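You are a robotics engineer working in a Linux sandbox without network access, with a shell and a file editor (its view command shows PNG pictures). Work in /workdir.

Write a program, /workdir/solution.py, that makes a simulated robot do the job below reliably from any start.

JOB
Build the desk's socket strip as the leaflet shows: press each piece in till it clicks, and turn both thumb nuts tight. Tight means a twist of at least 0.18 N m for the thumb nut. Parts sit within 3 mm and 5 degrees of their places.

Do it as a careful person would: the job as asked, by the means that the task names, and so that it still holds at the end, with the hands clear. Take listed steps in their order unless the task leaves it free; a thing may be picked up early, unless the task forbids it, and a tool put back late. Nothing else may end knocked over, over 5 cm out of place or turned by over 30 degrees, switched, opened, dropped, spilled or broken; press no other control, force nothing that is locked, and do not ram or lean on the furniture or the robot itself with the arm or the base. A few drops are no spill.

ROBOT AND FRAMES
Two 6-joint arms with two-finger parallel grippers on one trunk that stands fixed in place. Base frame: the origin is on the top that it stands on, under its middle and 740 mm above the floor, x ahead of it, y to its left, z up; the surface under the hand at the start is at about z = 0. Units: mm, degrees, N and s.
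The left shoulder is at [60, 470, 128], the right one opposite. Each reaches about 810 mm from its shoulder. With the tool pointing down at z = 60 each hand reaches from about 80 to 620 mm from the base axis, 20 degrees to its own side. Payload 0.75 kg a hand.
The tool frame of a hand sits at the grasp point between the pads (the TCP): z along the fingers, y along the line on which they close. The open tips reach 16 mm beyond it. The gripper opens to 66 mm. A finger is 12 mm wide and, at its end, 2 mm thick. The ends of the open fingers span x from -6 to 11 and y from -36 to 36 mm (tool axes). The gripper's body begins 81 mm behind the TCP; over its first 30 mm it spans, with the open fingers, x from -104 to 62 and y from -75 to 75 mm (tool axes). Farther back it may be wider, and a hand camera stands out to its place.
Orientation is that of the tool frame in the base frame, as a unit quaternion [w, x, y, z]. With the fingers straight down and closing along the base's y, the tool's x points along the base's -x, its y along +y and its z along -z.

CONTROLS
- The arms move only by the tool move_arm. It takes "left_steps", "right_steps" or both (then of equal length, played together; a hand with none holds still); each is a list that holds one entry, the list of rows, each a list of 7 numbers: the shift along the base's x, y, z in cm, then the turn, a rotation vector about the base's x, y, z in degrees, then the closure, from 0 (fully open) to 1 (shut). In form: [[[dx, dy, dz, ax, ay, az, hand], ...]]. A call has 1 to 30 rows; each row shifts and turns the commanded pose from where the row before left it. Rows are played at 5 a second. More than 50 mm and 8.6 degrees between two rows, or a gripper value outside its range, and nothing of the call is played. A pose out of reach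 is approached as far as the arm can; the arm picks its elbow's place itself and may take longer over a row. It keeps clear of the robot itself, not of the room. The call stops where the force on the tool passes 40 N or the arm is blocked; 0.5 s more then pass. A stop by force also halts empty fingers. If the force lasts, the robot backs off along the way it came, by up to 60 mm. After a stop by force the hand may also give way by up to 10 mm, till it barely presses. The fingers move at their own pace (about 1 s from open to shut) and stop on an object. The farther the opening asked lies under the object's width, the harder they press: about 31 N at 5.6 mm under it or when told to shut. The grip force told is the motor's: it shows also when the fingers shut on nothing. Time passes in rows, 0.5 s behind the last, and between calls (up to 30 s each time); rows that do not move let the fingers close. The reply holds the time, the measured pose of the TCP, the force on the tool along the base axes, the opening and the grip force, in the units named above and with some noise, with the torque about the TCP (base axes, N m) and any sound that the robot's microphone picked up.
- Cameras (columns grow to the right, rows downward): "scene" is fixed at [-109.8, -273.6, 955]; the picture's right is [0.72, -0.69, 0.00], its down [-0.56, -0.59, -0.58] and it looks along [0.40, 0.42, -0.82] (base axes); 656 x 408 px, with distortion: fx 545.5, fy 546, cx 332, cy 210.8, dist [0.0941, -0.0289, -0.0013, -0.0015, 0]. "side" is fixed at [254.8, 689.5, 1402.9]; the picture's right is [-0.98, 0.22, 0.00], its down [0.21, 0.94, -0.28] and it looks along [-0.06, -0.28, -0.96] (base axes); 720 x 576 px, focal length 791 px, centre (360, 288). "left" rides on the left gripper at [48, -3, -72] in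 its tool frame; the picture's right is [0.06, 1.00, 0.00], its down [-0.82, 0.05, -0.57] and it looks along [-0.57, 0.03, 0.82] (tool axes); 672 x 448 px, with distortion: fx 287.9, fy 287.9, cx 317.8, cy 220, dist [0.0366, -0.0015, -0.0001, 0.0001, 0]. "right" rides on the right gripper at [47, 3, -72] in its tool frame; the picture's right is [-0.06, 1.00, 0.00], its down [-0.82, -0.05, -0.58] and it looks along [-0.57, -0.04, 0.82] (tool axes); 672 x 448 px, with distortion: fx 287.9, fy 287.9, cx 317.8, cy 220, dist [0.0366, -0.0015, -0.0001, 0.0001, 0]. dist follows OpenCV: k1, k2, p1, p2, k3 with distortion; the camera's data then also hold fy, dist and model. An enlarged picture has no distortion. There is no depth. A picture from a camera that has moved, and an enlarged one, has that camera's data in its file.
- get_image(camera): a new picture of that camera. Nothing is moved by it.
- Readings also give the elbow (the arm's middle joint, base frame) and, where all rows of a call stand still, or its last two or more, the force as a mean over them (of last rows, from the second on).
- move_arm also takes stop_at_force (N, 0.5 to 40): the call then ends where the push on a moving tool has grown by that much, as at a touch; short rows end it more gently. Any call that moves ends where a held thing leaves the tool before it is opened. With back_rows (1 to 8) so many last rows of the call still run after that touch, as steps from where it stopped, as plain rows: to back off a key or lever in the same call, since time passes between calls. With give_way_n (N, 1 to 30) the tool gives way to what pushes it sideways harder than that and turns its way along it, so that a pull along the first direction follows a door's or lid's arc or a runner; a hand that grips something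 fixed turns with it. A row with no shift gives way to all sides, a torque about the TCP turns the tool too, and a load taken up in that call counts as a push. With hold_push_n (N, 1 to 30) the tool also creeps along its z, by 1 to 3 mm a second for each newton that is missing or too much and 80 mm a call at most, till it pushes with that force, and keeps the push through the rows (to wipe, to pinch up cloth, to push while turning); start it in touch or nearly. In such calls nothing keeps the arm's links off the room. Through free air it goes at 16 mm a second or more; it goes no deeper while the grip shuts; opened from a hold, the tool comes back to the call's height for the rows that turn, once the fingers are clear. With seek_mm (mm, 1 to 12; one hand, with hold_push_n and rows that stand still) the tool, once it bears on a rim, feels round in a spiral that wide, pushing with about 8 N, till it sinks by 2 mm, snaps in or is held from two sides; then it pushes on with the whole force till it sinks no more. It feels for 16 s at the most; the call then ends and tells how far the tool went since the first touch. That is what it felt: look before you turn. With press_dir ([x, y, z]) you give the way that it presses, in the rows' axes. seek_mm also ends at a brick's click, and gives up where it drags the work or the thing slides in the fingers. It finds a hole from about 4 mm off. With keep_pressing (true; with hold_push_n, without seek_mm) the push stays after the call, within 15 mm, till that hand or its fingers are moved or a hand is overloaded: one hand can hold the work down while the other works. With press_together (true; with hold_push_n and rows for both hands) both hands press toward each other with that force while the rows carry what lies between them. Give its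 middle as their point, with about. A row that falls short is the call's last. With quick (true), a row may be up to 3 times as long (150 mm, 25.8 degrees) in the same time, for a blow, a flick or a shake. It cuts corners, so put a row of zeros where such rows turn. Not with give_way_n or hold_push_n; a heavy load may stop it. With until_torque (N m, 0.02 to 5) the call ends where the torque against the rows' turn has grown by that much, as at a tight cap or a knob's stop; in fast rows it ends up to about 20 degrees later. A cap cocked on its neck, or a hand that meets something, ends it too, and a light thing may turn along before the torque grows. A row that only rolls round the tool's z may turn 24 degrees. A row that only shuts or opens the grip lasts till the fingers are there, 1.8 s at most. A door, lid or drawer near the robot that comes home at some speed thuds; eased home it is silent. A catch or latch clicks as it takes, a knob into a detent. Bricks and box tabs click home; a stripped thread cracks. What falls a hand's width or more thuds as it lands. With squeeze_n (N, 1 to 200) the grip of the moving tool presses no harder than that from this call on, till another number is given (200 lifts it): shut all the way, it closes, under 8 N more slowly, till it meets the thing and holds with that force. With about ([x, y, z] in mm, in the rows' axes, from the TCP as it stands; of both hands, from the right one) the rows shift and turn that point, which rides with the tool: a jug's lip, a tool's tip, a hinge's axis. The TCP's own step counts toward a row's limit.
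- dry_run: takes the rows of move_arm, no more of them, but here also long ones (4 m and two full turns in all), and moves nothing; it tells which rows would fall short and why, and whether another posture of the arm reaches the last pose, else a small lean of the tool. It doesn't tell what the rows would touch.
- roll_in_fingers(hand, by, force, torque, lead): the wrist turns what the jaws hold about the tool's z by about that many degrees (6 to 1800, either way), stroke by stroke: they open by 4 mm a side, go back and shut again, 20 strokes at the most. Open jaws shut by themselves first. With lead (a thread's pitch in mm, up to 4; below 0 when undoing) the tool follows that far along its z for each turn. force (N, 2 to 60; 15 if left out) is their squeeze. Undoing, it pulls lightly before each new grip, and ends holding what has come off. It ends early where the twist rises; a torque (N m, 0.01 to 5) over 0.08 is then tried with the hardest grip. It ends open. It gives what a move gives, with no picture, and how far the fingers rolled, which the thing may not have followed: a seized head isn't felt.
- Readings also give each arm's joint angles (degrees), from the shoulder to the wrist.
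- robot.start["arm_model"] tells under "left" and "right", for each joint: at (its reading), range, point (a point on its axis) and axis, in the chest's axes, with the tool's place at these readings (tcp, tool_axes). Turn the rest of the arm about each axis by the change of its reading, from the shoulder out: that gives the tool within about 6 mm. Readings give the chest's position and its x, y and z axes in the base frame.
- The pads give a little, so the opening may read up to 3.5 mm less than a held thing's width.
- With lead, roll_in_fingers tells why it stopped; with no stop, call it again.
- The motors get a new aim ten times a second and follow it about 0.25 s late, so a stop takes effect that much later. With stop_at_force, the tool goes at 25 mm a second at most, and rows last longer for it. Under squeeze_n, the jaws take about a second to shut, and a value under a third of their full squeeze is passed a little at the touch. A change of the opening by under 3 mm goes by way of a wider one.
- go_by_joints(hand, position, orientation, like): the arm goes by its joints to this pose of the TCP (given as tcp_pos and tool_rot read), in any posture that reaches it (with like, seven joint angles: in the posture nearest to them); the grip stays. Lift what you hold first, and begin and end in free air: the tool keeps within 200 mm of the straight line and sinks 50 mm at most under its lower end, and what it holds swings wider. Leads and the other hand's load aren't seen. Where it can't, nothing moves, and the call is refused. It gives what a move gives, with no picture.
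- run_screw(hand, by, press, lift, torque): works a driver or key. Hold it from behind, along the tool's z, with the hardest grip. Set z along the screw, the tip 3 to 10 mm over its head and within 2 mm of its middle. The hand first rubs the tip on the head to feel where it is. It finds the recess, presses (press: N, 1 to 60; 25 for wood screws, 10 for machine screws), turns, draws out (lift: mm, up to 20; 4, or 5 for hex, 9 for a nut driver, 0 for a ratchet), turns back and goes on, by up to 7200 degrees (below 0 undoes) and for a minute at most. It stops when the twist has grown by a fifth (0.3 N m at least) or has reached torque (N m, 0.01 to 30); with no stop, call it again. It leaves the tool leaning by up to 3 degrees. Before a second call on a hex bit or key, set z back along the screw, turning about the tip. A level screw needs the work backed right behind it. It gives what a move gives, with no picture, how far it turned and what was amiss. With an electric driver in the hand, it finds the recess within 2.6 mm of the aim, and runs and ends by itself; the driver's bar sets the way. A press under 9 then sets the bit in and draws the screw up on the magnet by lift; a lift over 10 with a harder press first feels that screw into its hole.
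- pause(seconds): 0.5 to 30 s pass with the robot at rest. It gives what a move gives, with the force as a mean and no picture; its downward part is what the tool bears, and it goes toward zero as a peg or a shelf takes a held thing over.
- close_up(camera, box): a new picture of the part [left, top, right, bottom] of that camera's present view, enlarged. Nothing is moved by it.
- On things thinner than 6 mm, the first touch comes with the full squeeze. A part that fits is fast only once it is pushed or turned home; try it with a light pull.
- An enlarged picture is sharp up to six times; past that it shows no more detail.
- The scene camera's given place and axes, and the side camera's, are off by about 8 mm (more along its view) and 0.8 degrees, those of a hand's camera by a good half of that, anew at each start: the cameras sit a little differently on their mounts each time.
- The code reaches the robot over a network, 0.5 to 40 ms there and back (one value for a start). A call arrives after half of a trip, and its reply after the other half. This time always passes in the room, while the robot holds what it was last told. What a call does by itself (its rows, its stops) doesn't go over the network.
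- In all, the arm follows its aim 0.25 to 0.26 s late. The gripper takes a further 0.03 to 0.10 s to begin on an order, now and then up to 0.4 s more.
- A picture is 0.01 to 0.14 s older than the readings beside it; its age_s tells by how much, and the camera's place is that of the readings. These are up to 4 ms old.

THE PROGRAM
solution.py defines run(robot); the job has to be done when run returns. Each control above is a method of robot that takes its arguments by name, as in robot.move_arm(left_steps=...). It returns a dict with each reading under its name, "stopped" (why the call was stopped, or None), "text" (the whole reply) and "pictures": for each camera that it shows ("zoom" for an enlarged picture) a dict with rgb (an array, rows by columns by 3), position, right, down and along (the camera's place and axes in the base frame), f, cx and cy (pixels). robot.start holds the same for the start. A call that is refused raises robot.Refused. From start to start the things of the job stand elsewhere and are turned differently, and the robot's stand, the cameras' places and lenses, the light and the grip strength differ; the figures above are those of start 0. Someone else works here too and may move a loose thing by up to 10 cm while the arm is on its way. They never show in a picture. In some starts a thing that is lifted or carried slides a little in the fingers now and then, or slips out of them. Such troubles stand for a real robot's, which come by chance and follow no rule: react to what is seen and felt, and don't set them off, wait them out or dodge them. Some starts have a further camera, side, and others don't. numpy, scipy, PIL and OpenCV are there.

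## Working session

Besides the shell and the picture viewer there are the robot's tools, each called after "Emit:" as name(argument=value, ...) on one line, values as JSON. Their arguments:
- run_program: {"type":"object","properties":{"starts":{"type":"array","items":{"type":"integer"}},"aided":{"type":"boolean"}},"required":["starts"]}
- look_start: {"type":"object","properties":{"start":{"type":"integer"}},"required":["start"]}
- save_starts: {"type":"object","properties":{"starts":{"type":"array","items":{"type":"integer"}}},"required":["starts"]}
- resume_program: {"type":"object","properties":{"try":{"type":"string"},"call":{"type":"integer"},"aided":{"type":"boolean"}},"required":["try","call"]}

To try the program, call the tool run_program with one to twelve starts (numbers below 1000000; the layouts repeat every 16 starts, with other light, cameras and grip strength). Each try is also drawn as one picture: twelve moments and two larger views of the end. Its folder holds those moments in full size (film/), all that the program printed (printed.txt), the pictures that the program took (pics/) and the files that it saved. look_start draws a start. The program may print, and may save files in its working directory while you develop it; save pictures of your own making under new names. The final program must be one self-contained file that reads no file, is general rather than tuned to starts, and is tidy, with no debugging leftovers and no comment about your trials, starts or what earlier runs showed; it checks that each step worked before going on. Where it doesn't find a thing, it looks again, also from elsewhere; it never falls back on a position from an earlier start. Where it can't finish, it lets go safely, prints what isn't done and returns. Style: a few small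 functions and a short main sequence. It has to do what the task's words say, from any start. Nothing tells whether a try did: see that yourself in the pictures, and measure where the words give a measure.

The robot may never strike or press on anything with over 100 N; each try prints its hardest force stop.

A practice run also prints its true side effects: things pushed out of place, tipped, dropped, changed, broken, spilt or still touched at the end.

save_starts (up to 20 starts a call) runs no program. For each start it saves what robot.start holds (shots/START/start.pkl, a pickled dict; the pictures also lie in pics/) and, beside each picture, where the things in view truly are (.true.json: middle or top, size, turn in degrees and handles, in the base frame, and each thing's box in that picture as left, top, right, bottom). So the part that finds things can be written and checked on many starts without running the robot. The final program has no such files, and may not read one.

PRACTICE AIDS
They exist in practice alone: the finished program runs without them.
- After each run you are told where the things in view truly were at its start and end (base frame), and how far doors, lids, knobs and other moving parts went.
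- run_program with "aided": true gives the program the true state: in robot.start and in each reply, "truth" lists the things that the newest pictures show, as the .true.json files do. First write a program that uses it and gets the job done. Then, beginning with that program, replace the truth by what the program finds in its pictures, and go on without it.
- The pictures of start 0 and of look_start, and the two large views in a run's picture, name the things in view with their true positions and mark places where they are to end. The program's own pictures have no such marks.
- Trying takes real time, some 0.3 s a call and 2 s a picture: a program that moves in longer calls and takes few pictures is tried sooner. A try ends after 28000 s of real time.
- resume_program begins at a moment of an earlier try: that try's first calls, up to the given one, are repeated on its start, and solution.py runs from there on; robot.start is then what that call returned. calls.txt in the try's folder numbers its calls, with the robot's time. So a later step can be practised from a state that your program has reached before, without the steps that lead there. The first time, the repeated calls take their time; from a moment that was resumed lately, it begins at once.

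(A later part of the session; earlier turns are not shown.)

```bash
cd /workdir; ls; ls src dev; wc -l src/*; cat dev/build.sh dev/cfg.py dev/drop.py
```

```text
__pycache__
dev
pics
runs
shots
solution.py
src
start0
v
dev:
__pycache__
build.sh
cal.pkl
cfg.py
cl.sh
cpl.py
dbg.py
drop.py
e1.py
e2.py
e3.py
e4.py
e5.py
e6.py
e7.py
e8.py
fm.sh
holds.py
kin0.py
lg.sh
load.py
mont.py
p1.py
p2.py
p3.py
plot.py
replay.py
sim0.py
src_v1
src_v2
src_v3
src_v4
src_v5
src_v5pre
stats.pkl
sub.py
t1.py
t10.py
t11.py
t12.py
t13.py
t14.py
t15.py
t16.py
t17.py
t18.py
t19.py
t2.py
t20.py
t21.py
t22.py
t23.py
t3.py
t30.py
t31.py
t32.py
t33.py
t34.py
t35.py
t4.py
t40.py
t41.py
t42.py
t43.py
t44.py
t45.py
t46.py
t47.py
t48.py
t49.py
t5.py
t50.py
t51.py
t52.py
t53.py
t54.py
t55.py
t56.py
t57.py
t58.py
t59.py
t6.py
t60.py
t61.py
t62.py
t63.py
t7.py
t8.py
t9.py
tx.py
vis0.py
x_fine.py
x_tq.py

src:
a_geo.py
b_parts.py
c_vis.py
d_arm.py
e_scene.py
f_plan.py
g_look.py
h_grasp.py
i_work.py
  167 src/a_geo.py
  204 src/b_parts.py
  203 src/c_vis.py
  185 src/d_arm.py
  266 src/e_scene.py
  107 src/f_plan.py
   90 src/g_look.py
  102 src/h_grasp.py
  341 src/i_work.py
 1665 total
#!/bin/sh
# usage: build.sh [extra files]
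cd /workdir; cat src/[a-y]_*.py > solution.py; for f in "$@"; do cat $f >> solution.py; done; python3 -m py_compile solution.py && wc -l solution.py
RESUME=None; UPTO=None

# ---- development only: lets go of parts on the way, to practise finding them again
RNG = np.random.default_rng(); DROPPED = set()
_send, _travel = Arm.send, travel
def travel(scene, arm, goal):
    CUR['drop'] = arm.held is not None and arm.held not in DROPPED and DROPS(scene.parts.index(arm.held))
    if arm.held: DROPPED.add(arm.held)
    try: _travel(scene, arm, goal)
    finally: CUR['drop'] = False
def send(self, steps, **options):
    if not CUR.get('drop') or len(steps) < 4: return _send(self, steps, **options)
    CUR['drop'] = False
    k = int(len(steps) * RNG.uniform(0.2, 0.8)); opened = float(np.clip(1 - (self.width + 15) / 66, 0, 1))
    rows = [[*(s[:3] / 10).tolist(), *s[3:].tolist(), 1.0 if i < k else opened] for i, s in enumerate(steps[:k + 3])]
    self.take(self.robot.move_arm(**{self.side + '_steps': [rows]})); log('DROP', self.held.name, self.tool[:3, 3])
    _send(self, [np.r_[0, 0, 20, 0, 0, 0]] * 0 + [np.zeros(6)] * 3)
    if self.gap > self.width - 6: log('still held')
    raise Trouble('let go for practice')
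Arm.send = send
```

```bash
cd /workdir; cat src/a_geo.py src/b_parts.py
```

```text
"""Builds the desk's socket strip with two arms and their hand cameras.

Lengths are in mm and angles in degrees. A pose is a 4x4 matrix; a step between two poses is
six numbers, a shift and a rotation vector, both along the axes that the poses are given in.
"""
from functools import lru_cache

import cv2
import numpy as np
from numpy.linalg import inv, norm
from scipy.spatial import ConvexHull
from scipy.spatial.transform import Rotation

UP = np.array([0.0, 0.0, 1.0])


# ---------------------------------------------------------------- geometry

def pose(rotation=np.eye(3), place=(0, 0, 0)):
    result = np.zeros(np.broadcast_shapes(np.shape(rotation)[:-2], np.shape(place)[:-1]) + (4, 4))
    result[..., :3, :3], result[..., :3, 3], result[..., 3, 3] = rotation, place, 1
    return result


def shift(x=0, y=0, z=0):
    return pose(place=(x, y, z))


def turn(axis, angle):
    """The rotation about "x", "y" or "z"; an array of angles gives an array of poses."""
    i, j = {"x": (1, 2), "y": (2, 0), "z": (0, 1)}[axis]
    result = np.zeros(np.shape(angle) + (4, 4)) + np.eye(4)
    result[..., i, i] = result[..., j, j] = np.cos(np.radians(angle))
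    result[..., j, i] = np.sin(np.radians(angle))
    result[..., i, j] = -result[..., j, i]
    return result


def nudge(start, step):
    rotation = cv2.Rodrigues(np.radians(np.array(step[3:], float)))[0]
    return pose(rotation @ start[:3, :3], start[:3, 3] + step[:3])


def step_to(goal, start):
    rotation = Rotation.from_matrix(goal[:3, :3] @ start[:3, :3].T)
    return np.r_[goal[:3, 3] - start[:3, 3], rotation.as_rotvec(degrees=True)]


def apply(frame, points):
    return np.asarray(points, float) @ np.swapaxes(frame[..., :3, :3], -1, -2) + frame[..., None, :3, 3]


def unit(vector):
    return vector / (norm(vector, axis=-1, keepdims=True) + 1e-12)


def tilt(frame):
    """How far the frame's z leans from the vertical."""
    return np.degrees(np.arccos(np.clip(frame[..., 2, 2], -1, 1)))


def spread(*deviations):
    return np.diag(np.square(deviations, dtype=float))


def rect(length, width, x=0, y=0):
    return np.array([[-1, -1], [1, -1], [1, 1], [-1, 1]]) * [length / 2, width / 2] + [x, y]


def ring(diameter, x=0, y=0, corners=12):
    angles = np.arange(corners) * 2 * np.pi / corners
    radius = diameter / (1 + np.cos(np.pi / corners))
    return np.c_[np.cos(angles), np.sin(angles)] * radius + [x, y]


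def level(outline, z):
    return np.c_[outline, np.full(len(outline), z)]


def between(start, end, spacing):
    count = max(1, round(norm(np.subtract(end, start)) / spacing))
    return start + np.outer((np.arange(count) + 0.5) / count, np.subtract(end, start))


class Shape:
    """Convex solids, with sample points on their edges and their coloured skin.

    A row of `edges` is a point, the edge's direction, the normals of the faces that meet there,
    and a radius: a rounded edge (radius over 0) shows only where it is part of the outline.
    """

    def __init__(self, spacing=3.0, repeats=0):
        self.spacing, self.repeats = spacing, repeats  # a pattern may repeat along x
        self.pieces, self.planes = [], np.zeros((0, 6, 4))
        self.edges, self.skin = np.zeros((0, 13)), np.zeros((0, 4))

    def line(self, start, end, faces=(UP, UP), radius=0):
        points = between(start, end, self.spacing)
        rest = np.r_[unit(np.subtract(end, start)), faces[0], faces[1], radius]
        self.edges = np.r_[self.edges, np.c_[points, np.tile(rest, (len(points), 1))]]
        return self

    def mark(self, outline, z, facing=UP):
        corners = level(outline, z)
        for start, end in zip(corners, np.roll(corners, -1, 0)):
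            self.line(start, end, (facing, facing))
        return self

    def solid(self, corners, margin=0):
        planes = np.unique(ConvexHull(corners).equations.round(4), axis=0) - [0, 0, 0, margin]
        return self._join(planes[None], [corners])

    def block(self, outline, low, high, margin=0):
        return self.solid(np.r_[level(outline, low), level(outline, high)], margin)

    def paint(self, points, colour):
        self.skin = np.r_[self.skin, np.c_[points, np.full(len(points), list(COLOURS).index(colour))]]
        return self

    def rim(self, outline, low, high, colour=None, radius=0):
        """The edges and side skin of a prism, grown by `radius` all round."""
        lows, highs = level(outline, low), level(outline, high)
        normals = unit(np.cross(np.roll(lows, -1, 0) - lows, UP))
        for i, normal in enumerate(normals):
            j = (i + 1) % len(outline)
            self.line(highs[i], highs[j], (normal, UP), radius).line(lows[i], lows[j], (normal, -UP), radius)
            self.line(lows[j], highs[j], (normal, normals[j]), radius or 0.01 * (len(outline) > 4))
            for point in between(lows[i], lows[j], 3 * self.spacing) if colour else ():
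                self.paint(between(point, point + UP * (high - low), 3 * self.spacing) + normal * radius, colour)
        return self

    def prism(self, outline, low, high, colour=None, radius=0):
        self.block(outline, low, high, 0.7 * radius).rim(outline, low, high, colour, radius)
        for share in (0.45, 0.8) if colour else ():
            inner = outline.mean(0) + share * (outline - outline.mean(0))
            for start, end in zip(inner, np.roll(inner, -1, 0)):
                points = between(start, end, 3 * self.spacing)
                self.paint(np.r_[level(points, high + radius), level(points, low - radius)], colour)
        return self

    def add(self, other, at=np.eye(4)):
        directions = (other.edges[:, 3:12].reshape(-1, 3) @ at[:3, :3].T).reshape(-1, 9)
        self.edges = np.r_[self.edges, np.c_[apply(at, other.edges[:, :3]), directions, other.edges[:, 12]]]
        self.skin = np.r_[self.skin, np.c_[apply(at, other.skin[:, :3]), other.skin[:, 3]]]
        return self._join(other.planes @ inv(at), [apply(at, piece) for piece in other.pieces])

    def _join(self, planes, pieces):
        faces = max(planes.shape[1], self.planes.shape[1])
        padded = [np.pad(p, ((0, 0), (0, faces - p.shape[1]), (0, 0)), "edge") for p in (self.planes, planes)]
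        self.planes, self.pieces = np.concatenate(padded), self.pieces + pieces
        self.corners = np.concatenate(self.pieces)
        self.radius = norm(self.corners, axis=1).max()
        return self

    def heights(self, points):
        """How far the points lie outside each face, as an array of faces by solids by points."""
        planes = np.swapaxes(self.planes, 0, 1).astype(np.float32)
        return planes[..., :3] @ points.astype(np.float32).T + planes[..., 3:]

    def distance(self, points):
        return self.heights(points).max(0).min(0)

    def hides(self, points, eye):
        near, far = self.heights(points) + 0.2, self.heights(eye[None]) + 0.2
        crossing = near / np.where(near == far, 1e-6, near - far)
        enter, leave = np.where(near > far, crossing, 0).max(0), np.where(near > far, 1, crossing).min(0)
        return (np.maximum(enter, 0) < np.minimum(leave, 1)).any(0)


# ---------------------------------------------------------------- what things look like

# Ranges of brightness, red against green and yellow against blue, as logs relative to the table.
COLOURS = {
    "black": ((-1.9, -0.55), (-0.10, 0.04), (-0.24, 0.03)),
    "slate": ((-1.7, -0.45), (-0.12, 0.00), (-0.28, -0.04)),
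    "grey": ((-1.0, -0.05), (-0.10, -0.01), (-0.22, -0.05)),
    "white": ((-0.45, 0.6), (-0.07, -0.01), (-0.16, -0.05)),
    "red": ((-1.4, -0.2), (0.45, 1.30), (0.20, 0.62)),
    "green": ((-1.4, -0.2), (-1.00, -0.25), (-0.05, 0.25)),
    "blue": ((-1.5, -0.2), (-0.90, -0.13), (-1.40, -0.40)),
    "yellow": ((-1.3, 0.1), (0.05, 0.26), (0.48, 1.90)),
    "orange": ((-1.1, 0.0), (0.34, 1.00), (0.42, 1.40)),
    "brass": ((-1.3, 0.6), (0.03, 0.30), (0.35, 1.60)),
    "wood": ((-0.8, 0.2), (0.14, 0.40), (0.25, 0.65)),
}
PITCH, STUD = 49, 168
TWIST = 0.33  # N m that a nut is turned to, as read with the friction of the wrist in it
PAD = np.array([4.0, 0.0, 11.0])  # the middle of the pads in the tool frame


def module(colour, *marks):
    shape = Shape(2.5).prism(rect(45, 45), -17, 17, colour)
    for outline in marks:
        shape.mark(outline, 17)
    return shape


def charger(colour, height):
    top = height / 2
    shape = Shape(2).prism(rect(32, 19), 21.5 - top, top - 2.5, colour, 2.5).mark(rect(12, 5), top)
    for x in (-9.5, 9.5):
        shape.prism(rect(0.4, 0.4, x), 2 - top, 19 - top, radius=1.8)
    return shape


def trough_shape():
    shape = Shape(4, PITCH).prism(rect(369, 57.4), -10, 10, "slate").block(rect(340, 36), -14, -10)
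    for pocket in range(6):
        shape.mark(rect(47, 47, (pocket - 2.5) * PITCH), 10)
    for x in (-STUD, STUD):
        shape.prism(rect(0.4, 0.4, x), 10, 36, radius=2.3)
    return shape


def frame_shape():
    shape = Shape(4).rim(rect(369, 57.2), -8, 8.2, "white")
    for side in (-1, 1):
        shape.block(rect(39, 57.2, side * 165), -8, 8).block(rect(291, 5.6, 0, side * 25.8), -8, 8)
        shape.mark(rect(291, 46), 8.2 * side, UP * side).mark(ring(7.4, side * STUD), 8.2)
        shape.paint(level(ring(26, side * 165), 8), "white")
        shape.paint(between([-146, side * 26, 8], [146, side * 26, 8], 12), "white")
    return shape


def block_shape():
    return Shape(4).prism(rect(210, 40), -12, 12, "wood")


@lru_cache(None)
def fingers(gap):
    """The two fingers in the tool frame."""
    shape = Shape(2)
    for side in (-1, 1):
        def section(back):
            width = [-0.7 - 0.44 * back, 9.3 + 0.2 * back]
            depth = [gap / 2 + 0.14 * back, gap / 2 + 1.5 + 0.44 * back]
            return np.array([[x, side * y, 16 - back] for x in width for y in depth])

        tip, root = section(0), section(55)
        shape.solid(np.r_[tip, root, root - 25 * UP]).block(rect(52, 70, -10, side * (gap / 2 + 55)), -70, -36)
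        facing = [np.array([1, 0, -1])] * 2
        shape.line(tip[0], tip[2], facing).line(tip[2], tip[3], facing)
        shape.line(tip[0], root[0], facing).line(tip[3], section(35)[3], facing)
    return shape


@lru_cache(None)
def hand_balls(gap):
    """Balls (x, y, z, radius) in the tool frame that cover the gripper: the body's first, then the fingers'."""
    balls = [(0, y, -100, 26) for y in range(-54, 55, 18)] + [(0, 0, z, 34) for z in (-135, -165, -200)]
    balls += [(52, 0, -84, 17), (40, 0, -108, 20), (-50, 0, -120, 26), (-86, -8, -118, 30), (-86, 8, -118, 30)]
    balls += [(x, side * y, z, 16) for x in (-10, 10) for side in (-1, 1) for y, z in ((64, -92), (gap / 2 + 28, -70))]
    for back in (0, 3, 7, 12, 18, 25, 34, 44, 55, 68):
        wide = min(back, 55)
        for x in np.linspace(-0.7 - 0.44 * wide, 9.3 + 0.2 * wide, 4 + back // 16):
            for y in (gap / 2 + 0.14 * wide, gap / 2 + 1.5 + 0.44 * wide):
                balls += [(x, y, 16 - back, 0.04 * back), (x, -y, 16 - back, 0.04 * back)]
    return np.array(balls)


def furniture_shape(leaflet):
    """Room to keep out of, from the middle of the wooden block: the spray kit, the leaflets, the wall."""
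    shape = Shape().block(rect(248, 56, -10, -210), -12, -2).block(rect(256, 42, -25, -208), -12, 56)
    shape.block(rect(290, 440, -35, -482), -12, 130)
    for right, left in ((leaflet - 220, leaflet + 220), (-745, -305)):
        shape.solid(np.array([[x, y, z] for y in (right, left) for x, z in ((153, -12), (328, 258), (345, -12))]))
    return shape.block(rect(100, 2000, 490), -12, 900)


def unknown_room():
    """Where anything may stand, as long as the table has not been looked at."""
    shape = Shape().block(rect(800, 1400, 350), 0, 150)
    return shape.solid(np.array([[x, y, z] for y in (-900, 700) for x, z in ((450, 0), (640, 290), (900, 290), (900, 0))]))


def robot_shape():
    shape = Shape().block(ring(104), 0, 32).block(ring(68), 0, 90)
    shape.solid(np.r_[level(ring(46), 85), level(ring(46, -150), 585)], 6)
    for y in (-470, 470):
        shape.block(ring(226, 60, y), 0, 24).block(ring(130, 60, y), 0, 175)
    return shape


class Thing:
    """Something on the table. Its frame lies in its middle, with x along the trough once it is fitted."""

    def __init__(self, name, shape, colour, turns=2):
        self.name, self.shape, self.colour, self.long = name, shape, colour, shape.radius > 100
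        self.turns = turns  # how many turns about z leave it as it is
        self.rests = [np.eye(4)]  # how it can lie on the table, the usual way first
        self.pose, self.missing, self.tumbled = None, True, False
        self.lights, self.merit = [], 0  # of the fits since it was found
        self.refuted = []  # places where a close look did not show it

    def refute(self, tumbled=False):
        """Notes that it is not where, or not as, it was thought to be."""
        self.missing, self.tumbled = True, self.tumbled or tumbled
        self.refuted.append(self.pose[:3, 3])

    def lying(self, rest, x=0, y=0):
        return shift(x, y, -apply(rest, self.shape.corners)[:, 2].min()) @ rest

    def any_way(self):
        """Turns that cover the ways in which it may have landed. A long thing keeps its heading, roughly."""
        if self.long:
            return np.array([pose(self.pose[:3, :3]) @ turn("z", yaw) @ turn("y", pitch) @ turn("x", roll)
                             for yaw in np.arange(-20, 21, 2.5) for pitch in (0, -4, 4, -8, 8) for roll in (0, -20, 20)])
        return np.array([turn("z", bearing) @ turn("y", lean) @ turn("z", spin) for lean in range(0, 181, 18)
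                         for bearing in np.linspace(0, 360, int(20 * np.sin(np.radians(lean))) + 1, endpoint=False)
                         for spin in range(0, 360 // self.turns, 18 if self.turns <= 4 else 30)])

    def lookalikes(self):
        """The turns after which it looks much the same, beginning with none."""
        if "charger" in self.name:
            return shift(z=9.5) @ turn("y", [0, 90, 180, 270]) @ shift(z=-9.5)
        turns = [np.eye(4)] + [turn("z", 90)] * (self.turns == 2 and not self.long)
        return turns + [turn("x", 180) @ each for each in turns if self.tumbled and not self.long]


class Part(Thing):
    """A piece to be fitted at one of `seats` in the trough's frame, which it meets `entry` mm higher up.

    It is gripped across one of `widths` (along its y, along its x) at one of the heights `holds`,
    the best first, and the tool may lean by `lean` degrees when it is set in. A piece that clicks
    is pushed home with the fingertips `span` mm apart.
    """

    def __init__(self, name, shape, colour, seats, entry, widths, holds, span=0, turns=2, lean=25):
        super().__init__(name, shape, colour, turns)
        self.seats, self.entry, self.lean, self.span, self.clicks = seats, entry, lean, span, span > 0
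        self.seat, self.fitted, self.turned, self.tries = None, False, 0, 0
        self.rests += [] if self.long else [turn("x", 90), turn("x", 180)] + [turn("y", 90)] * (turns == 2)
        self.twins = turn("z", np.arange(turns) * 360 / turns)
        grips = [(shift(z=hold) @ turn("z", angle), widths[angle // 90 % len(widths)], rank)
                 for rank, hold in enumerate(holds) for angle in range(0, 360, 90 if turns <= 4 else 30)]
        height = np.ptp(shape.corners[:, 2])
        grips += [(shift(z=shape.corners[:, 2].max() - height / 2) @ turn("x", angle), height, 2) for angle in (90, -90)]
        grips = [(at @ turn("y", slant) @ pose(place=-PAD), width, rank) for at, width, rank in grips
                 for slant in range(0, 360, 10) if width < (60 if rank < 2 else 40)]
        self.grasps, self.widths, self.ranks = (np.array(column, float) for column in zip(*grips))


def job_parts():
    """The pieces in the leaflet's order."""
    def pocket(number, z, x=0):
        return shift((number - 2.5) * PITCH + x, 0, z)

    holes = ring(7.7, -9.5), ring(7.7, 9.5)
    modules = [("black switch", module("black").prism(rect(16, 28), 17, 21, "orange")),
               ("grey fuse", module("grey", ring(13))),
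               ("white socket", module("white", *holes)),
               ("red socket", module("red", *holes)),
               ("green charging", module("green", rect(15, 7, 0, -9.25), rect(15, 7, 0, 9.25))),
               ("blue network", module("blue", rect(17, 19, -11), rect(17, 19, 11)))]
    parts = [Part(name + " module", shape, name.split()[0], [pocket(number, 11)], 16, [45], (8, 2), 35, 4 if "fuse" in name else 2)
             for number, (name, shape) in enumerate(modules)]
    parts.append(Part("face frame", frame_shape(), "white", [shift(z=18)], 30, [58, 370], (1,)))
    nut = Shape(2).prism(ring(24.8, corners=20), -4, 8, "black").prism(ring(13.5), -8, -4).mark(ring(6.1), 8)
    nut.mark(ring(6.1), -8, -UP).paint(level(ring(10), -8), "brass")
    studs = [shift(x, 0, 34) for x in (-STUD, STUD)]
    parts += [Part("thumb nut", nut, "black", studs, 10, [26], (0,), 0, 12, 5) for _ in studs]
    insert = Shape(1.5).prism(rect(15, 17), -15, 15, "yellow").mark(rect(9.3, 12.4), 15)
    ports = [pocket(5, 27, x) for x in (-11, 11)]
    parts += [Part("yellow network insert", insert, "yellow", ports, 16, [17, 15], (11, 0), 12) for _ in ports]
    carrier = Shape(1.5).prism(ring(15), 0, 14, "orange").prism(ring(10), -15, 0).mark(ring(2, corners=6), 14)
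    parts.append(Part("orange fuse carrier", carrier, "orange", [pocket(1, 28)], 15, [16], (10, 4), 6, 12))
    for number, colour, height in ((2, "white", 56), (3, "black", 66)):
        parts.append(Part(colour + " charger", charger(colour, height), colour, [pocket(number, 9 + height / 2)],
                          19, [24, 37], (height / 2 - 11, 9), 12, lean=60))
        parts[-1].rests = [turn("x", 90), turn("y", 90), turn("x", 180)]
    return parts
```

```bash
cd /workdir; cat src/h_grasp.py
```

```text
# ---------------------------------------------------------------- choosing grasps

HOVER = shift(z=45)
RELAY = 14  # the cost of putting a part down and gripping it anew


def reach_cost(arm, tools):
    cost = np.full(tools.shape[:-2], np.inf)
    near = (tilt(tools) > 110) & (norm(tools[..., :3, 3] - arm.shoulder, axis=-1) < 820)
    cost[near] = arm.ease(tools[near]) + arm.ease(HOVER @ tools[near]) / 3
    return cost


def grip_cost(scene, arm, part, tools, gaps):
    """How awkward and how cramped it is to be at a part with these tool poses and openings."""
    cost, gaps = reach_cost(arm, tools), np.minimum(gaps, 66) + np.zeros(tools.shape[:-2])
    for gap in np.unique(gaps[np.isfinite(cost)]):
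        chosen = np.isfinite(cost) & (gaps == gap)
        free = room(scene, arm, tools[chosen], gap, [part])
        cost[chosen] += np.select([free > 0.5, free > -2], [6 * np.exp(-abs(free) / 3), 35], np.inf)
    return cost


def blindness(arm, part, grasps):
    """The cost of grasps from which the camera sees a tall part end on, or its seat edge on."""
    slant = np.degrees(np.arccos(-grasps[:, 2, :3] @ unit(PAD - arm.lens.camera[:3, 3])))
    return (part.shape.radius / 13) ** 2 * np.exp(-(slant / 15) ** 2) + 8 * (slant > 82)


def seat_options(scene, arm, part, grasps, widths):
    """For each grasp, the cost of its best free seat, and that seat in the trough's frame."""
    seats = np.concatenate([seat @ part.twins for seat in part.seats])
    tools = (scene.trough.pose @ seats)[:, None] @ grasps
    upright = 180 - tilt(grasps) <= part.lean + 4
    cost = np.full(tools.shape[:2], np.inf)
    cost[:, upright] = grip_cost(scene, arm, part, tools[:, upright], widths[upright] + 6)
    cost += ((180 - tilt(tools)) / 35) ** 2 + blindness(arm, part, grasps) * part.clicks
    return cost.min(0), seats[cost.argmin(0)]


def leaning(tools):
    """A quick guess at the cost of holding the tool like this close to the table."""
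    return ((180 - tilt(tools)) / 20) ** 2 + 30 * abs(tools[..., 2, 1]) + np.where(tilt(tools) < 118, np.inf, 0)


def relay_guess(part, onward):
    """For each grasp, about what it costs to put the part down and go on from there."""
    tools = np.array(part.rests)[:, None, None] @ part.twins[:, None] @ part.grasps
    return RELAY + (leaning(tools).min(1) + onward.min(1, keepdims=True)).min(0)


def stopovers(scene, part):
    """For each way that a part can lie, free places to put it down and what it would cost to go on from them."""
    grid = level(np.mgrid[120:480:30, -190:570:30].reshape(2, -1).T + [0, scene.block.pose[1, 3]], 8)
    free, spots = scene.spare_room(part, grid), []
    for index in np.argsort(-free):
        if not spots or free[index] > min(part.shape.radius, 40) + 12 and norm(grid[index] - spots, axis=1).min() > 55:
            spots.append(grid[index])
    poses = np.array([[shift(x, y) @ turn("z", angle) @ part.lying(rest) for x, y, _ in spots for angle in range(0, 360, 30)]
                      for rest in part.rests])
    onward = 100 + norm(poses[..., :3, 3] - scene.trough.pose[:3, 3], axis=2) / 20
    seating = [seat_options(scene, arm, part, part.grasps, part.widths)[0] for arm in scene.arms]
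    for rest, lying, costs in zip(part.rests, poses, onward):
        for arm, seat_cost in zip(scene.arms, seating):
            cost = np.minimum(seat_cost, relay_guess(part, onward) + 5) + 3 * part.ranks
            for index in np.argsort(cost + leaning(rest @ part.grasps))[:32]:
                tools = lying @ part.grasps[index]
                better = reach_cost(arm, tools) + cost[index] < costs - 1
                taken = grip_cost(scene, arm, part, tools[better], part.widths[index] + 14) + cost[index]
                costs[better] = np.minimum(costs[better], taken)
    cramped = 12 * np.exp((30 - scene.spare_room(part, poses[0, :, :3, 3])) / 25)
    return poses, onward + cramped + 4 * (abs(poses - poses[0])[..., 2, 2] > 0.5)


def stopover_option(scene, arm, part, grasp, width, poses, onward):
    """The cost of the best stopover for a grasp, and the part's pose there."""
    poses = poses @ part.twins[leaning(poses[:, :1] @ part.twins @ grasp).argmin(1), None]
    best = np.arange(len(poses))[:, None], np.argsort(reach_cost(arm, poses @ grasp) + onward)[:, :16]
    cost = grip_cost(scene, arm, part, poses[best] @ grasp, width + 14) + onward[best] + RELAY
    return cost.min(), poses[best].reshape(-1, 4, 4)[cost.argmin()]


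def choose_grasp(scene, part):
    """The arm, and the number of its grasp, that bring the part to its seat with the least trouble."""
    taking = np.max([[grip_cost(scene, arm, part, part.pose @ part.grasps, part.widths + opening) + 3 * part.ranks
                      + 2 * (arm is not scene.active) for arm in scene.arms] for opening in (14, 2)], axis=0)
    totals = taking.copy()
    for arm, total, able in zip(scene.arms, totals, np.isfinite(taking)):
        total[able] += seat_options(scene, arm, part, part.grasps[able], part.widths[able])[0]
    if totals.min() > RELAY + 14:
        poses, onward = stopovers(scene, part)
        for arm, total, cost, hope in zip(scene.arms, totals, taking, taking + relay_guess(part, onward)):
            for index in np.argsort(hope)[:min(np.isfinite(hope).sum(), 24)]:
                relay = stopover_option(scene, arm, part, part.grasps[index], part.widths[index], poses, onward)[0]
                total[index] = min(total[index], cost[index] + relay)
    if np.isinf(totals.min()):
        part.refute(tumbled=True)
        raise Trouble(f"neither hand can get at the {part.name}")
    side, index = np.unravel_index(totals.argmin(), totals.shape)
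    return scene.arms[side], index
```

```bash
cd /workdir; cat src/i_work.py
```

```text
# ---------------------------------------------------------------- handling the parts

def sight(scene, view, thing, in_view=True):
    """Brings up to date where a thing is. It has to be at its place, and as a rule in the view."""
    seen = scene.track(view, thing)
    if not seen and (in_view or seen is not None):
        thing.refute()
        raise Trouble(f"the {thing.name} is not where it was")


def rise(arm, height=45):
    goal = shift(z=height) @ arm.tool
    for _ in range(3):
        if arm.tool[2, 3] < min(goal[2, 3] - height / 3, 130):
            arm.glide(goal)


def fetch(scene, part):
    """Picks a part up, unless a close look at it calls for a new plan."""
    part.tries += 1
    if part.tries % 4 == 0:
        return part.refute(tumbled=True)
    arm, index = choose_grasp(scene, part)
    grasp, width = part.grasps[index], part.widths[index]
    shunned = part.tries * (norm((part.grasps - grasp)[:, :3, :3], axis=(1, 2)) < 0.6)
    part.ranks += shunned  # if this try fails, the next is made another way
    take_turn(scene, arm)
    arm.grip(width + 14, wait=False)
    travel(scene, arm, HOVER @ part.pose @ grasp)
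    for heights in ((25, 6), (3, 0)):
        planned, outline = part.pose, part.shape.corners + 30 * unit(part.shape.corners)
        view = scene.snap(arm, None if heights[1] else apply(planned, outline))
        sight(scene, view, part)
        for other in scene.neighbours(part) if heights[1] else ():
            scene.track(view, other)
        miss = step_to(part.pose, planned)
        if norm(miss[:3]) > 8 or norm(miss[3:]) > 16 or room(scene, arm, part.pose[None] @ grasp, arm.gap, [part]) < -3:
            return None if heights[1] else rise(arm)
        if heights[1]:
            arm.glide(*[shift(z=height) @ part.pose @ grasp for height in heights])
    if arm.inch(part.pose @ grasp, 1) > 7:
        raise Trouble(f"the fingers did not get down around the {part.name}")
    arm.grip(0)
    if abs(arm.gap + 1.5 - width) > 4:
        raise Trouble(f"the fingers did not close on the {part.name}")
    arm.held, arm.grasp, arm.width, arm.pickup, arm.misses = part, grasp, width, arm.tool, 0
    part.pose, part.tries, part.refuted, part.ranks = None, 0, [], part.ranks - shunned
    rise(arm)


def check_hold(scene, arm):
    """Measures how the part sits in the fingers, where it may have slid or swung. Gives the view that was used."""
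    part, view, fits = arm.held, scene.snap(arm), []
    scene.face(view, part)
    axes = np.kron(np.eye(2), view.tool[:3, :3])
    for slide, tries, angles in ((3, 3, (-6, 0, 6)), (8, 6, range(-16, 17, 2) if part.long else range(-48, 49, 6))):
        if not any(fit.score > 0.8 for fit in fits):
            slid = view.tool @ pose(place=PAD) @ turn("y", sorted(angles, key=abs)) @ pose(place=-PAD) @ inv(arm.grasp)
            doubt = axes @ spread(slide / (1 + part.long), 0.6, slide, 1, 3, 1) @ axes.T
            fits += filter(convincing, [locate(view, part.shape, slid, doubt, tries)])
    if not fits or arm.gap < arm.width - 6:
        arm.misses += 1
        raise Trouble(f"the {part.name} does not sit in the fingers as it should")
    slipped = fits[-1].score > fits[0].score + 0.15 and fits[-1].merit > fits[0].merit + 1.3
    arm.grasp = inv(fits[-1 if slipped else 0].pose) @ view.tool
    return view


def let_go(scene, arm, opening):
    part = arm.held
    scene.put(part, arm.tool @ inv(arm.grasp), spread(2, 2, 2, 2, 2, 2))
    arm.held = None
    arm.grip(arm.width + opening)
    rise(arm)


def set_down(scene, arm, at):
    part = arm.held
    travel(scene, arm, shift(z=25) @ at @ arm.grasp)
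    check_hold(scene, arm)
    arm.glide(shift(z=4) @ at @ arm.grasp, pace=6)
    arm.press(2)
    let_go(scene, arm, 14)
    scene.put(part, at, spread(2, 2, 0.2, 0.1, 0.1, 2))
    part.tumbled = part.tumbled or abs(at[2, 2] - part.rests[0][2, 2]) > 0.5


def put_back(scene, arm):
    """Lowers the held part to where it was taken from, however it sits in the fingers."""
    part = arm.held
    travel(scene, arm, HOVER @ arm.pickup)
    arm.glide(shift(z=18) @ arm.pickup)
    arm.press(2)
    let_go(scene, arm, 14)
    part.missing = part.tumbled = True


def deliver(scene, arm):
    """Takes the held part to its seat, or to a stopover if the grasp does not suit the seat."""
    part = arm.held
    take_turn(scene, arm)
    if arm.misses < 3:
        check_hold(scene, arm)
        (cost,), (seat,) = seat_options(scene, arm, part, arm.grasp[None], np.array([arm.width]))
        if cost > RELAY + 8:
            other_cost, at = stopover_option(scene, arm, part, arm.grasp, arm.width, *stopovers(scene, part))
            if other_cost < cost:
                return set_down(scene, arm, at)
        if np.isfinite(cost):
            return install(scene, arm, seat)
    put_back(scene, arm)


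# ---------------------------------------------------------------- fitting the parts

NUT_GRASP = shift(z=13) @ turn("x", 180)  # once the nut is down, the fingertips just clear the face frame


def line_up(scene, arm, seat):
    """Brings the held part to just above the mouth of its seat."""
    part, trough = arm.held, scene.trough
    travel(scene, arm, trough.pose @ shift(z=part.entry + 24) @ seat @ arm.grasp)
    for height, move in ((12, arm.glide), (5, arm.inch), (2, arm.inch)):
        sight(scene, check_hold(scene, arm), trough, in_view=height < 12)
        if 180 - tilt(seat @ arm.grasp) > part.lean + 8:
            raise Trouble(f"the {part.name} has slid in the fingers")
        move(trough.pose @ shift(z=part.entry + height) @ seat @ arm.grasp)


def press_in(scene, arm, seat):
    """Presses the held part into its seat and checks that it has gone in."""
    part, trough, clicks = arm.held, scene.trough, arm.clicks

    def inside():
        at = inv(trough.pose @ seat) @ arm.tool @ inv(arm.grasp)
        highest = at[2, 3] + abs(at[2, 0]) * STUD * part.long
        return norm(at[:2, 3]) < 7 and highest < part.entry * (0.5 if part.clicks else 0.75)

    arm.inch(trough.pose @ shift(z=part.entry - 5) @ seat @ arm.grasp, 1.5)
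    arm.press(5)
    if part.long:
        check_hold(scene, arm)
    if part.clicks or not inside():
        arm.press(15 if part.clicks else 8, seek_mm=3 + arm.misses)
    if arm.clicks <= clicks:
        scene.track(check_hold(scene, arm), trough)
        if not inside():
            arm.misses += 1
            if part.long:  # lifted askew, it would jam on a stud
                arm.glide(trough.pose @ shift(z=part.entry + 5) @ seat @ arm.grasp, pace=4)
            raise Trouble(f"the {part.name} did not go in")


def install(scene, arm, seat):
    part = arm.held
    line_up(scene, arm, seat)
    press_in(scene, arm, seat)
    part.seat, part.turned = seat, 0
    let_go(scene, arm, 8)
    if part.name == "thumb nut" and height_in_seat(scene, part) > part.entry:
        part.seat = None
        raise Trouble("the thumb nut is not on its stud")


def hover_over(scene, part, grasps, gap):
    """Takes the better placed hand to above the best of these poses in the trough's frame, and gives both."""
    tools = shift(z=4) @ scene.trough.pose @ grasps
    costs = np.array([grip_cost(scene, arm, part, tools, gap) + 2 * (arm is not scene.active) for arm in scene.arms])
    if np.isinf(costs.min()):
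        raise Trouble(f"neither hand can get onto the {part.name}")
    side, index = np.unravel_index(costs.argmin(), costs.shape)
    arm = scene.arms[side]
    take_turn(scene, arm)
    arm.grip(gap, wait=False)
    travel(scene, arm, shift(z=22) @ tools[index])
    return arm, grasps[index]


def come_down(scene, arm, grasp):
    """Lowers the hand to a pose in the trough's frame."""
    arm.glide(shift(z=5) @ scene.trough.pose @ grasp, pace=5)
    arm.inch(scene.trough.pose @ grasp, 1)


def push_home(scene, part, force):
    """Pushes on the top of a part in its seat with the fingertips."""
    top = part.seat @ shift(z=part.shape.pieces[0][:, 2].max() + 3)
    grasps = np.concatenate([top @ part.twins @ turn("y", 180 + lean) @ shift(-PAD[0], 0, -16) for lean in (0, -15, 15)])
    arm, grasp = hover_over(scene, part, grasps, part.span)
    raised_by = 0 if part.fitted else np.clip(step_to(part.pose, scene.trough.pose @ part.seat)[2], 0, part.entry)
    sight(scene, scene.snap(arm), scene.trough)
    come_down(scene, arm, shift(z=raised_by) @ grasp)
    arm.press(8)
    arm.press(force)
    rise(arm)


def clicks_owing(scene):
    return sum(part.clicks and part.seat is not None for part in scene.parts) - sum(arm.clicks for arm in scene.arms)


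def latch(scene, part):
    """While a click is owing, pushes on the part, and once that is down on its neighbours, which may have sprung out."""
    seated = sorted((each for each in scene.parts if each.clicks and each.seat is not None),
                    key=lambda each: norm(each.seat[:3, 3] - part.seat[:3, 3]))
    for each, force in [(part, 24)] + [(each, 30) for each in seated[:3]]:
        if clicks_owing(scene) > 0 and (each is part or height_in_seat(scene, part) < 2.5):
            attempt(scene, push_home, each, force)
    return clicks_owing(scene) <= 0


def grip_nut(scene, arm, nut):
    """Takes a new grip on a nut with the wrist wound back. Gives how far the nut stands up, as seen and as reckoned."""
    arm.roll(-162 - arm.joints[5], 22)
    arm.roll(12, 6)
    heights = [height_in_seat(scene, nut), max(7 - nut.turned / 360, 0)]
    height, (x, y) = max(np.mean(heights, where=np.isfinite(heights)), 0), (inv(scene.trough.pose) @ arm.tool)[:2, 0]
    come_down(scene, arm, pose(place=nut.seat[:3, 3] + height * UP) @ turn("z", np.degrees(np.arctan2(y, x))) @ NUT_GRASP)
    arm.grip(0)
    if abs(arm.gap + 1.5 - nut.widths[0]) > 2.5:
        if np.isinf(heights[0]) and (arm.gap < 15 or not nut.turned):
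            nut.seat = None
        raise Trouble("the fingers did not close on the thumb nut")
    return height


def stroke(scene, arm, nut):
    """Turns a nut on by one sweep of the wrist, slowly once it resists. Gives the twist that it bore when down.

    A nut that resists while it still stands high has caught askew, and is turned back.
    """
    height, twists = grip_nut(scene, arm, nut), [0]
    if not arm.roll(265, 12, until_torque=0.2) and arm.twist < 0.16:
        nut.turned += 265
    elif height > 3:
        arm.roll(-166 - arm.joints[5], 8)
    else:
        while len(twists) < 17 and twists[-1] < TWIST:
            arm.roll(2.5, 3)
            twists.append(arm.twist)
    arm.grip(40)
    rise(arm, 27)
    return max(twists)


def tighten(scene, nut):
    """Runs a nut down its stud till it bears the full twist, or nearly that if the fingers keep slipping."""
    arm, _ = hover_over(scene, nut, nut.seat @ nut.twins @ NUT_GRASP, 40)
    if not any(stroke(scene, arm, nut) >= TWIST * (1 if count < 11 else 0.8) for count in range(15)):
        raise Trouble("the thumb nut is not tight yet")
    rise(arm)


def height_in_seat(scene, part):
    """Measures in a picture how far a part stands up from its seat; infinite if it is not there."""
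    view = scene.snap(scene.active)
    sight(scene, view, scene.trough)
    scene.face(view, part)
    guesses = [scene.trough.pose @ shift(z=height) @ part.seat for height in range(0, part.entry, 4)]
    fit = locate(view, part.shape, guesses, spread(0.5, 0.5, 3, 1, 1, 1))
    if not convincing(fit):
        part.missing = part.tumbled = True
        return np.inf
    scene.put(part, fit.pose, spread(2, 2, 2, 2, 2, 2))
    return step_to(fit.pose, guesses[0])[2]


def fasten(scene, part):
    """Makes a part fast that stands in its seat."""
    fast = part.clicks and latch(scene, part)
    if part.name == "thumb nut":
        tighten(scene, part)
        fast = True
    if height_in_seat(scene, part) > 2.5 and not fast:
        part.seat = None
        raise Trouble(f"the {part.name} is not down in its seat")
    scene.settle(part)
    scene.active.clicks += clicks_owing(scene)


# ---------------------------------------------------------------- the job

def recover(scene, arm):
    """After trouble: notes a lost part, lets go of anything gripped by mistake and lifts the hand."""
    arm.send([np.zeros(6)] * 2)
    if arm.held and arm.gap < arm.width - 6:
        part, arm.held = arm.held, None
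        at = arm.tool @ inv(arm.grasp)
        scene.put(part, pose(at[:3, :3], scene.perch(part, *at[:2, 3])))
        part.missing = part.tumbled = True
    if not arm.held and arm.closure == 1:
        arm.grip(arm.gap + 10)
    rise(arm)


def next_step(scene, part):
    holders = [arm for arm in scene.arms if arm.held]
    if scene.unknown or scene.trough.missing:
        search(scene, scene.block if scene.unknown else scene.trough)
    elif not scene.oriented:
        find_yellow_end(scene)
    elif holders:
        deliver(scene, holders[0])
    elif part.seat is not None:
        fasten(scene, part)
    elif part.missing:
        search(scene, part)
    else:
        fetch(scene, part)


def attempt(scene, action, *arguments):
    """Does an action, and gets the hand clear if it goes wrong. Tells whether it went well."""
    try:
        action(scene, *arguments)
        return True
    except (Trouble, scene.arms[0].robot.Refused) as trouble:
        print(f"Trouble: {trouble}.")
        if action is not recover and scene.active:
            attempt(scene, recover, scene.active)
        return False


def fit_part(scene, part):
    patience = 40
    while patience > 0 and not part.fitted:
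        patience -= 1 if attempt(scene, next_step, part) else 3
    return part.fitted


def run(robot):
    scene = Scene(robot)
    finished = all(fit_part(scene, part) for part in scene.parts)
    for arm in scene.arms:
        if arm.held:
            attempt(scene, put_back, arm)
        attempt(scene, park, arm)
    left = ", ".join(part.name for part in scene.parts if not part.fitted)
    print("The socket strip is built." if finished else f"Not fitted: {left}.")
```

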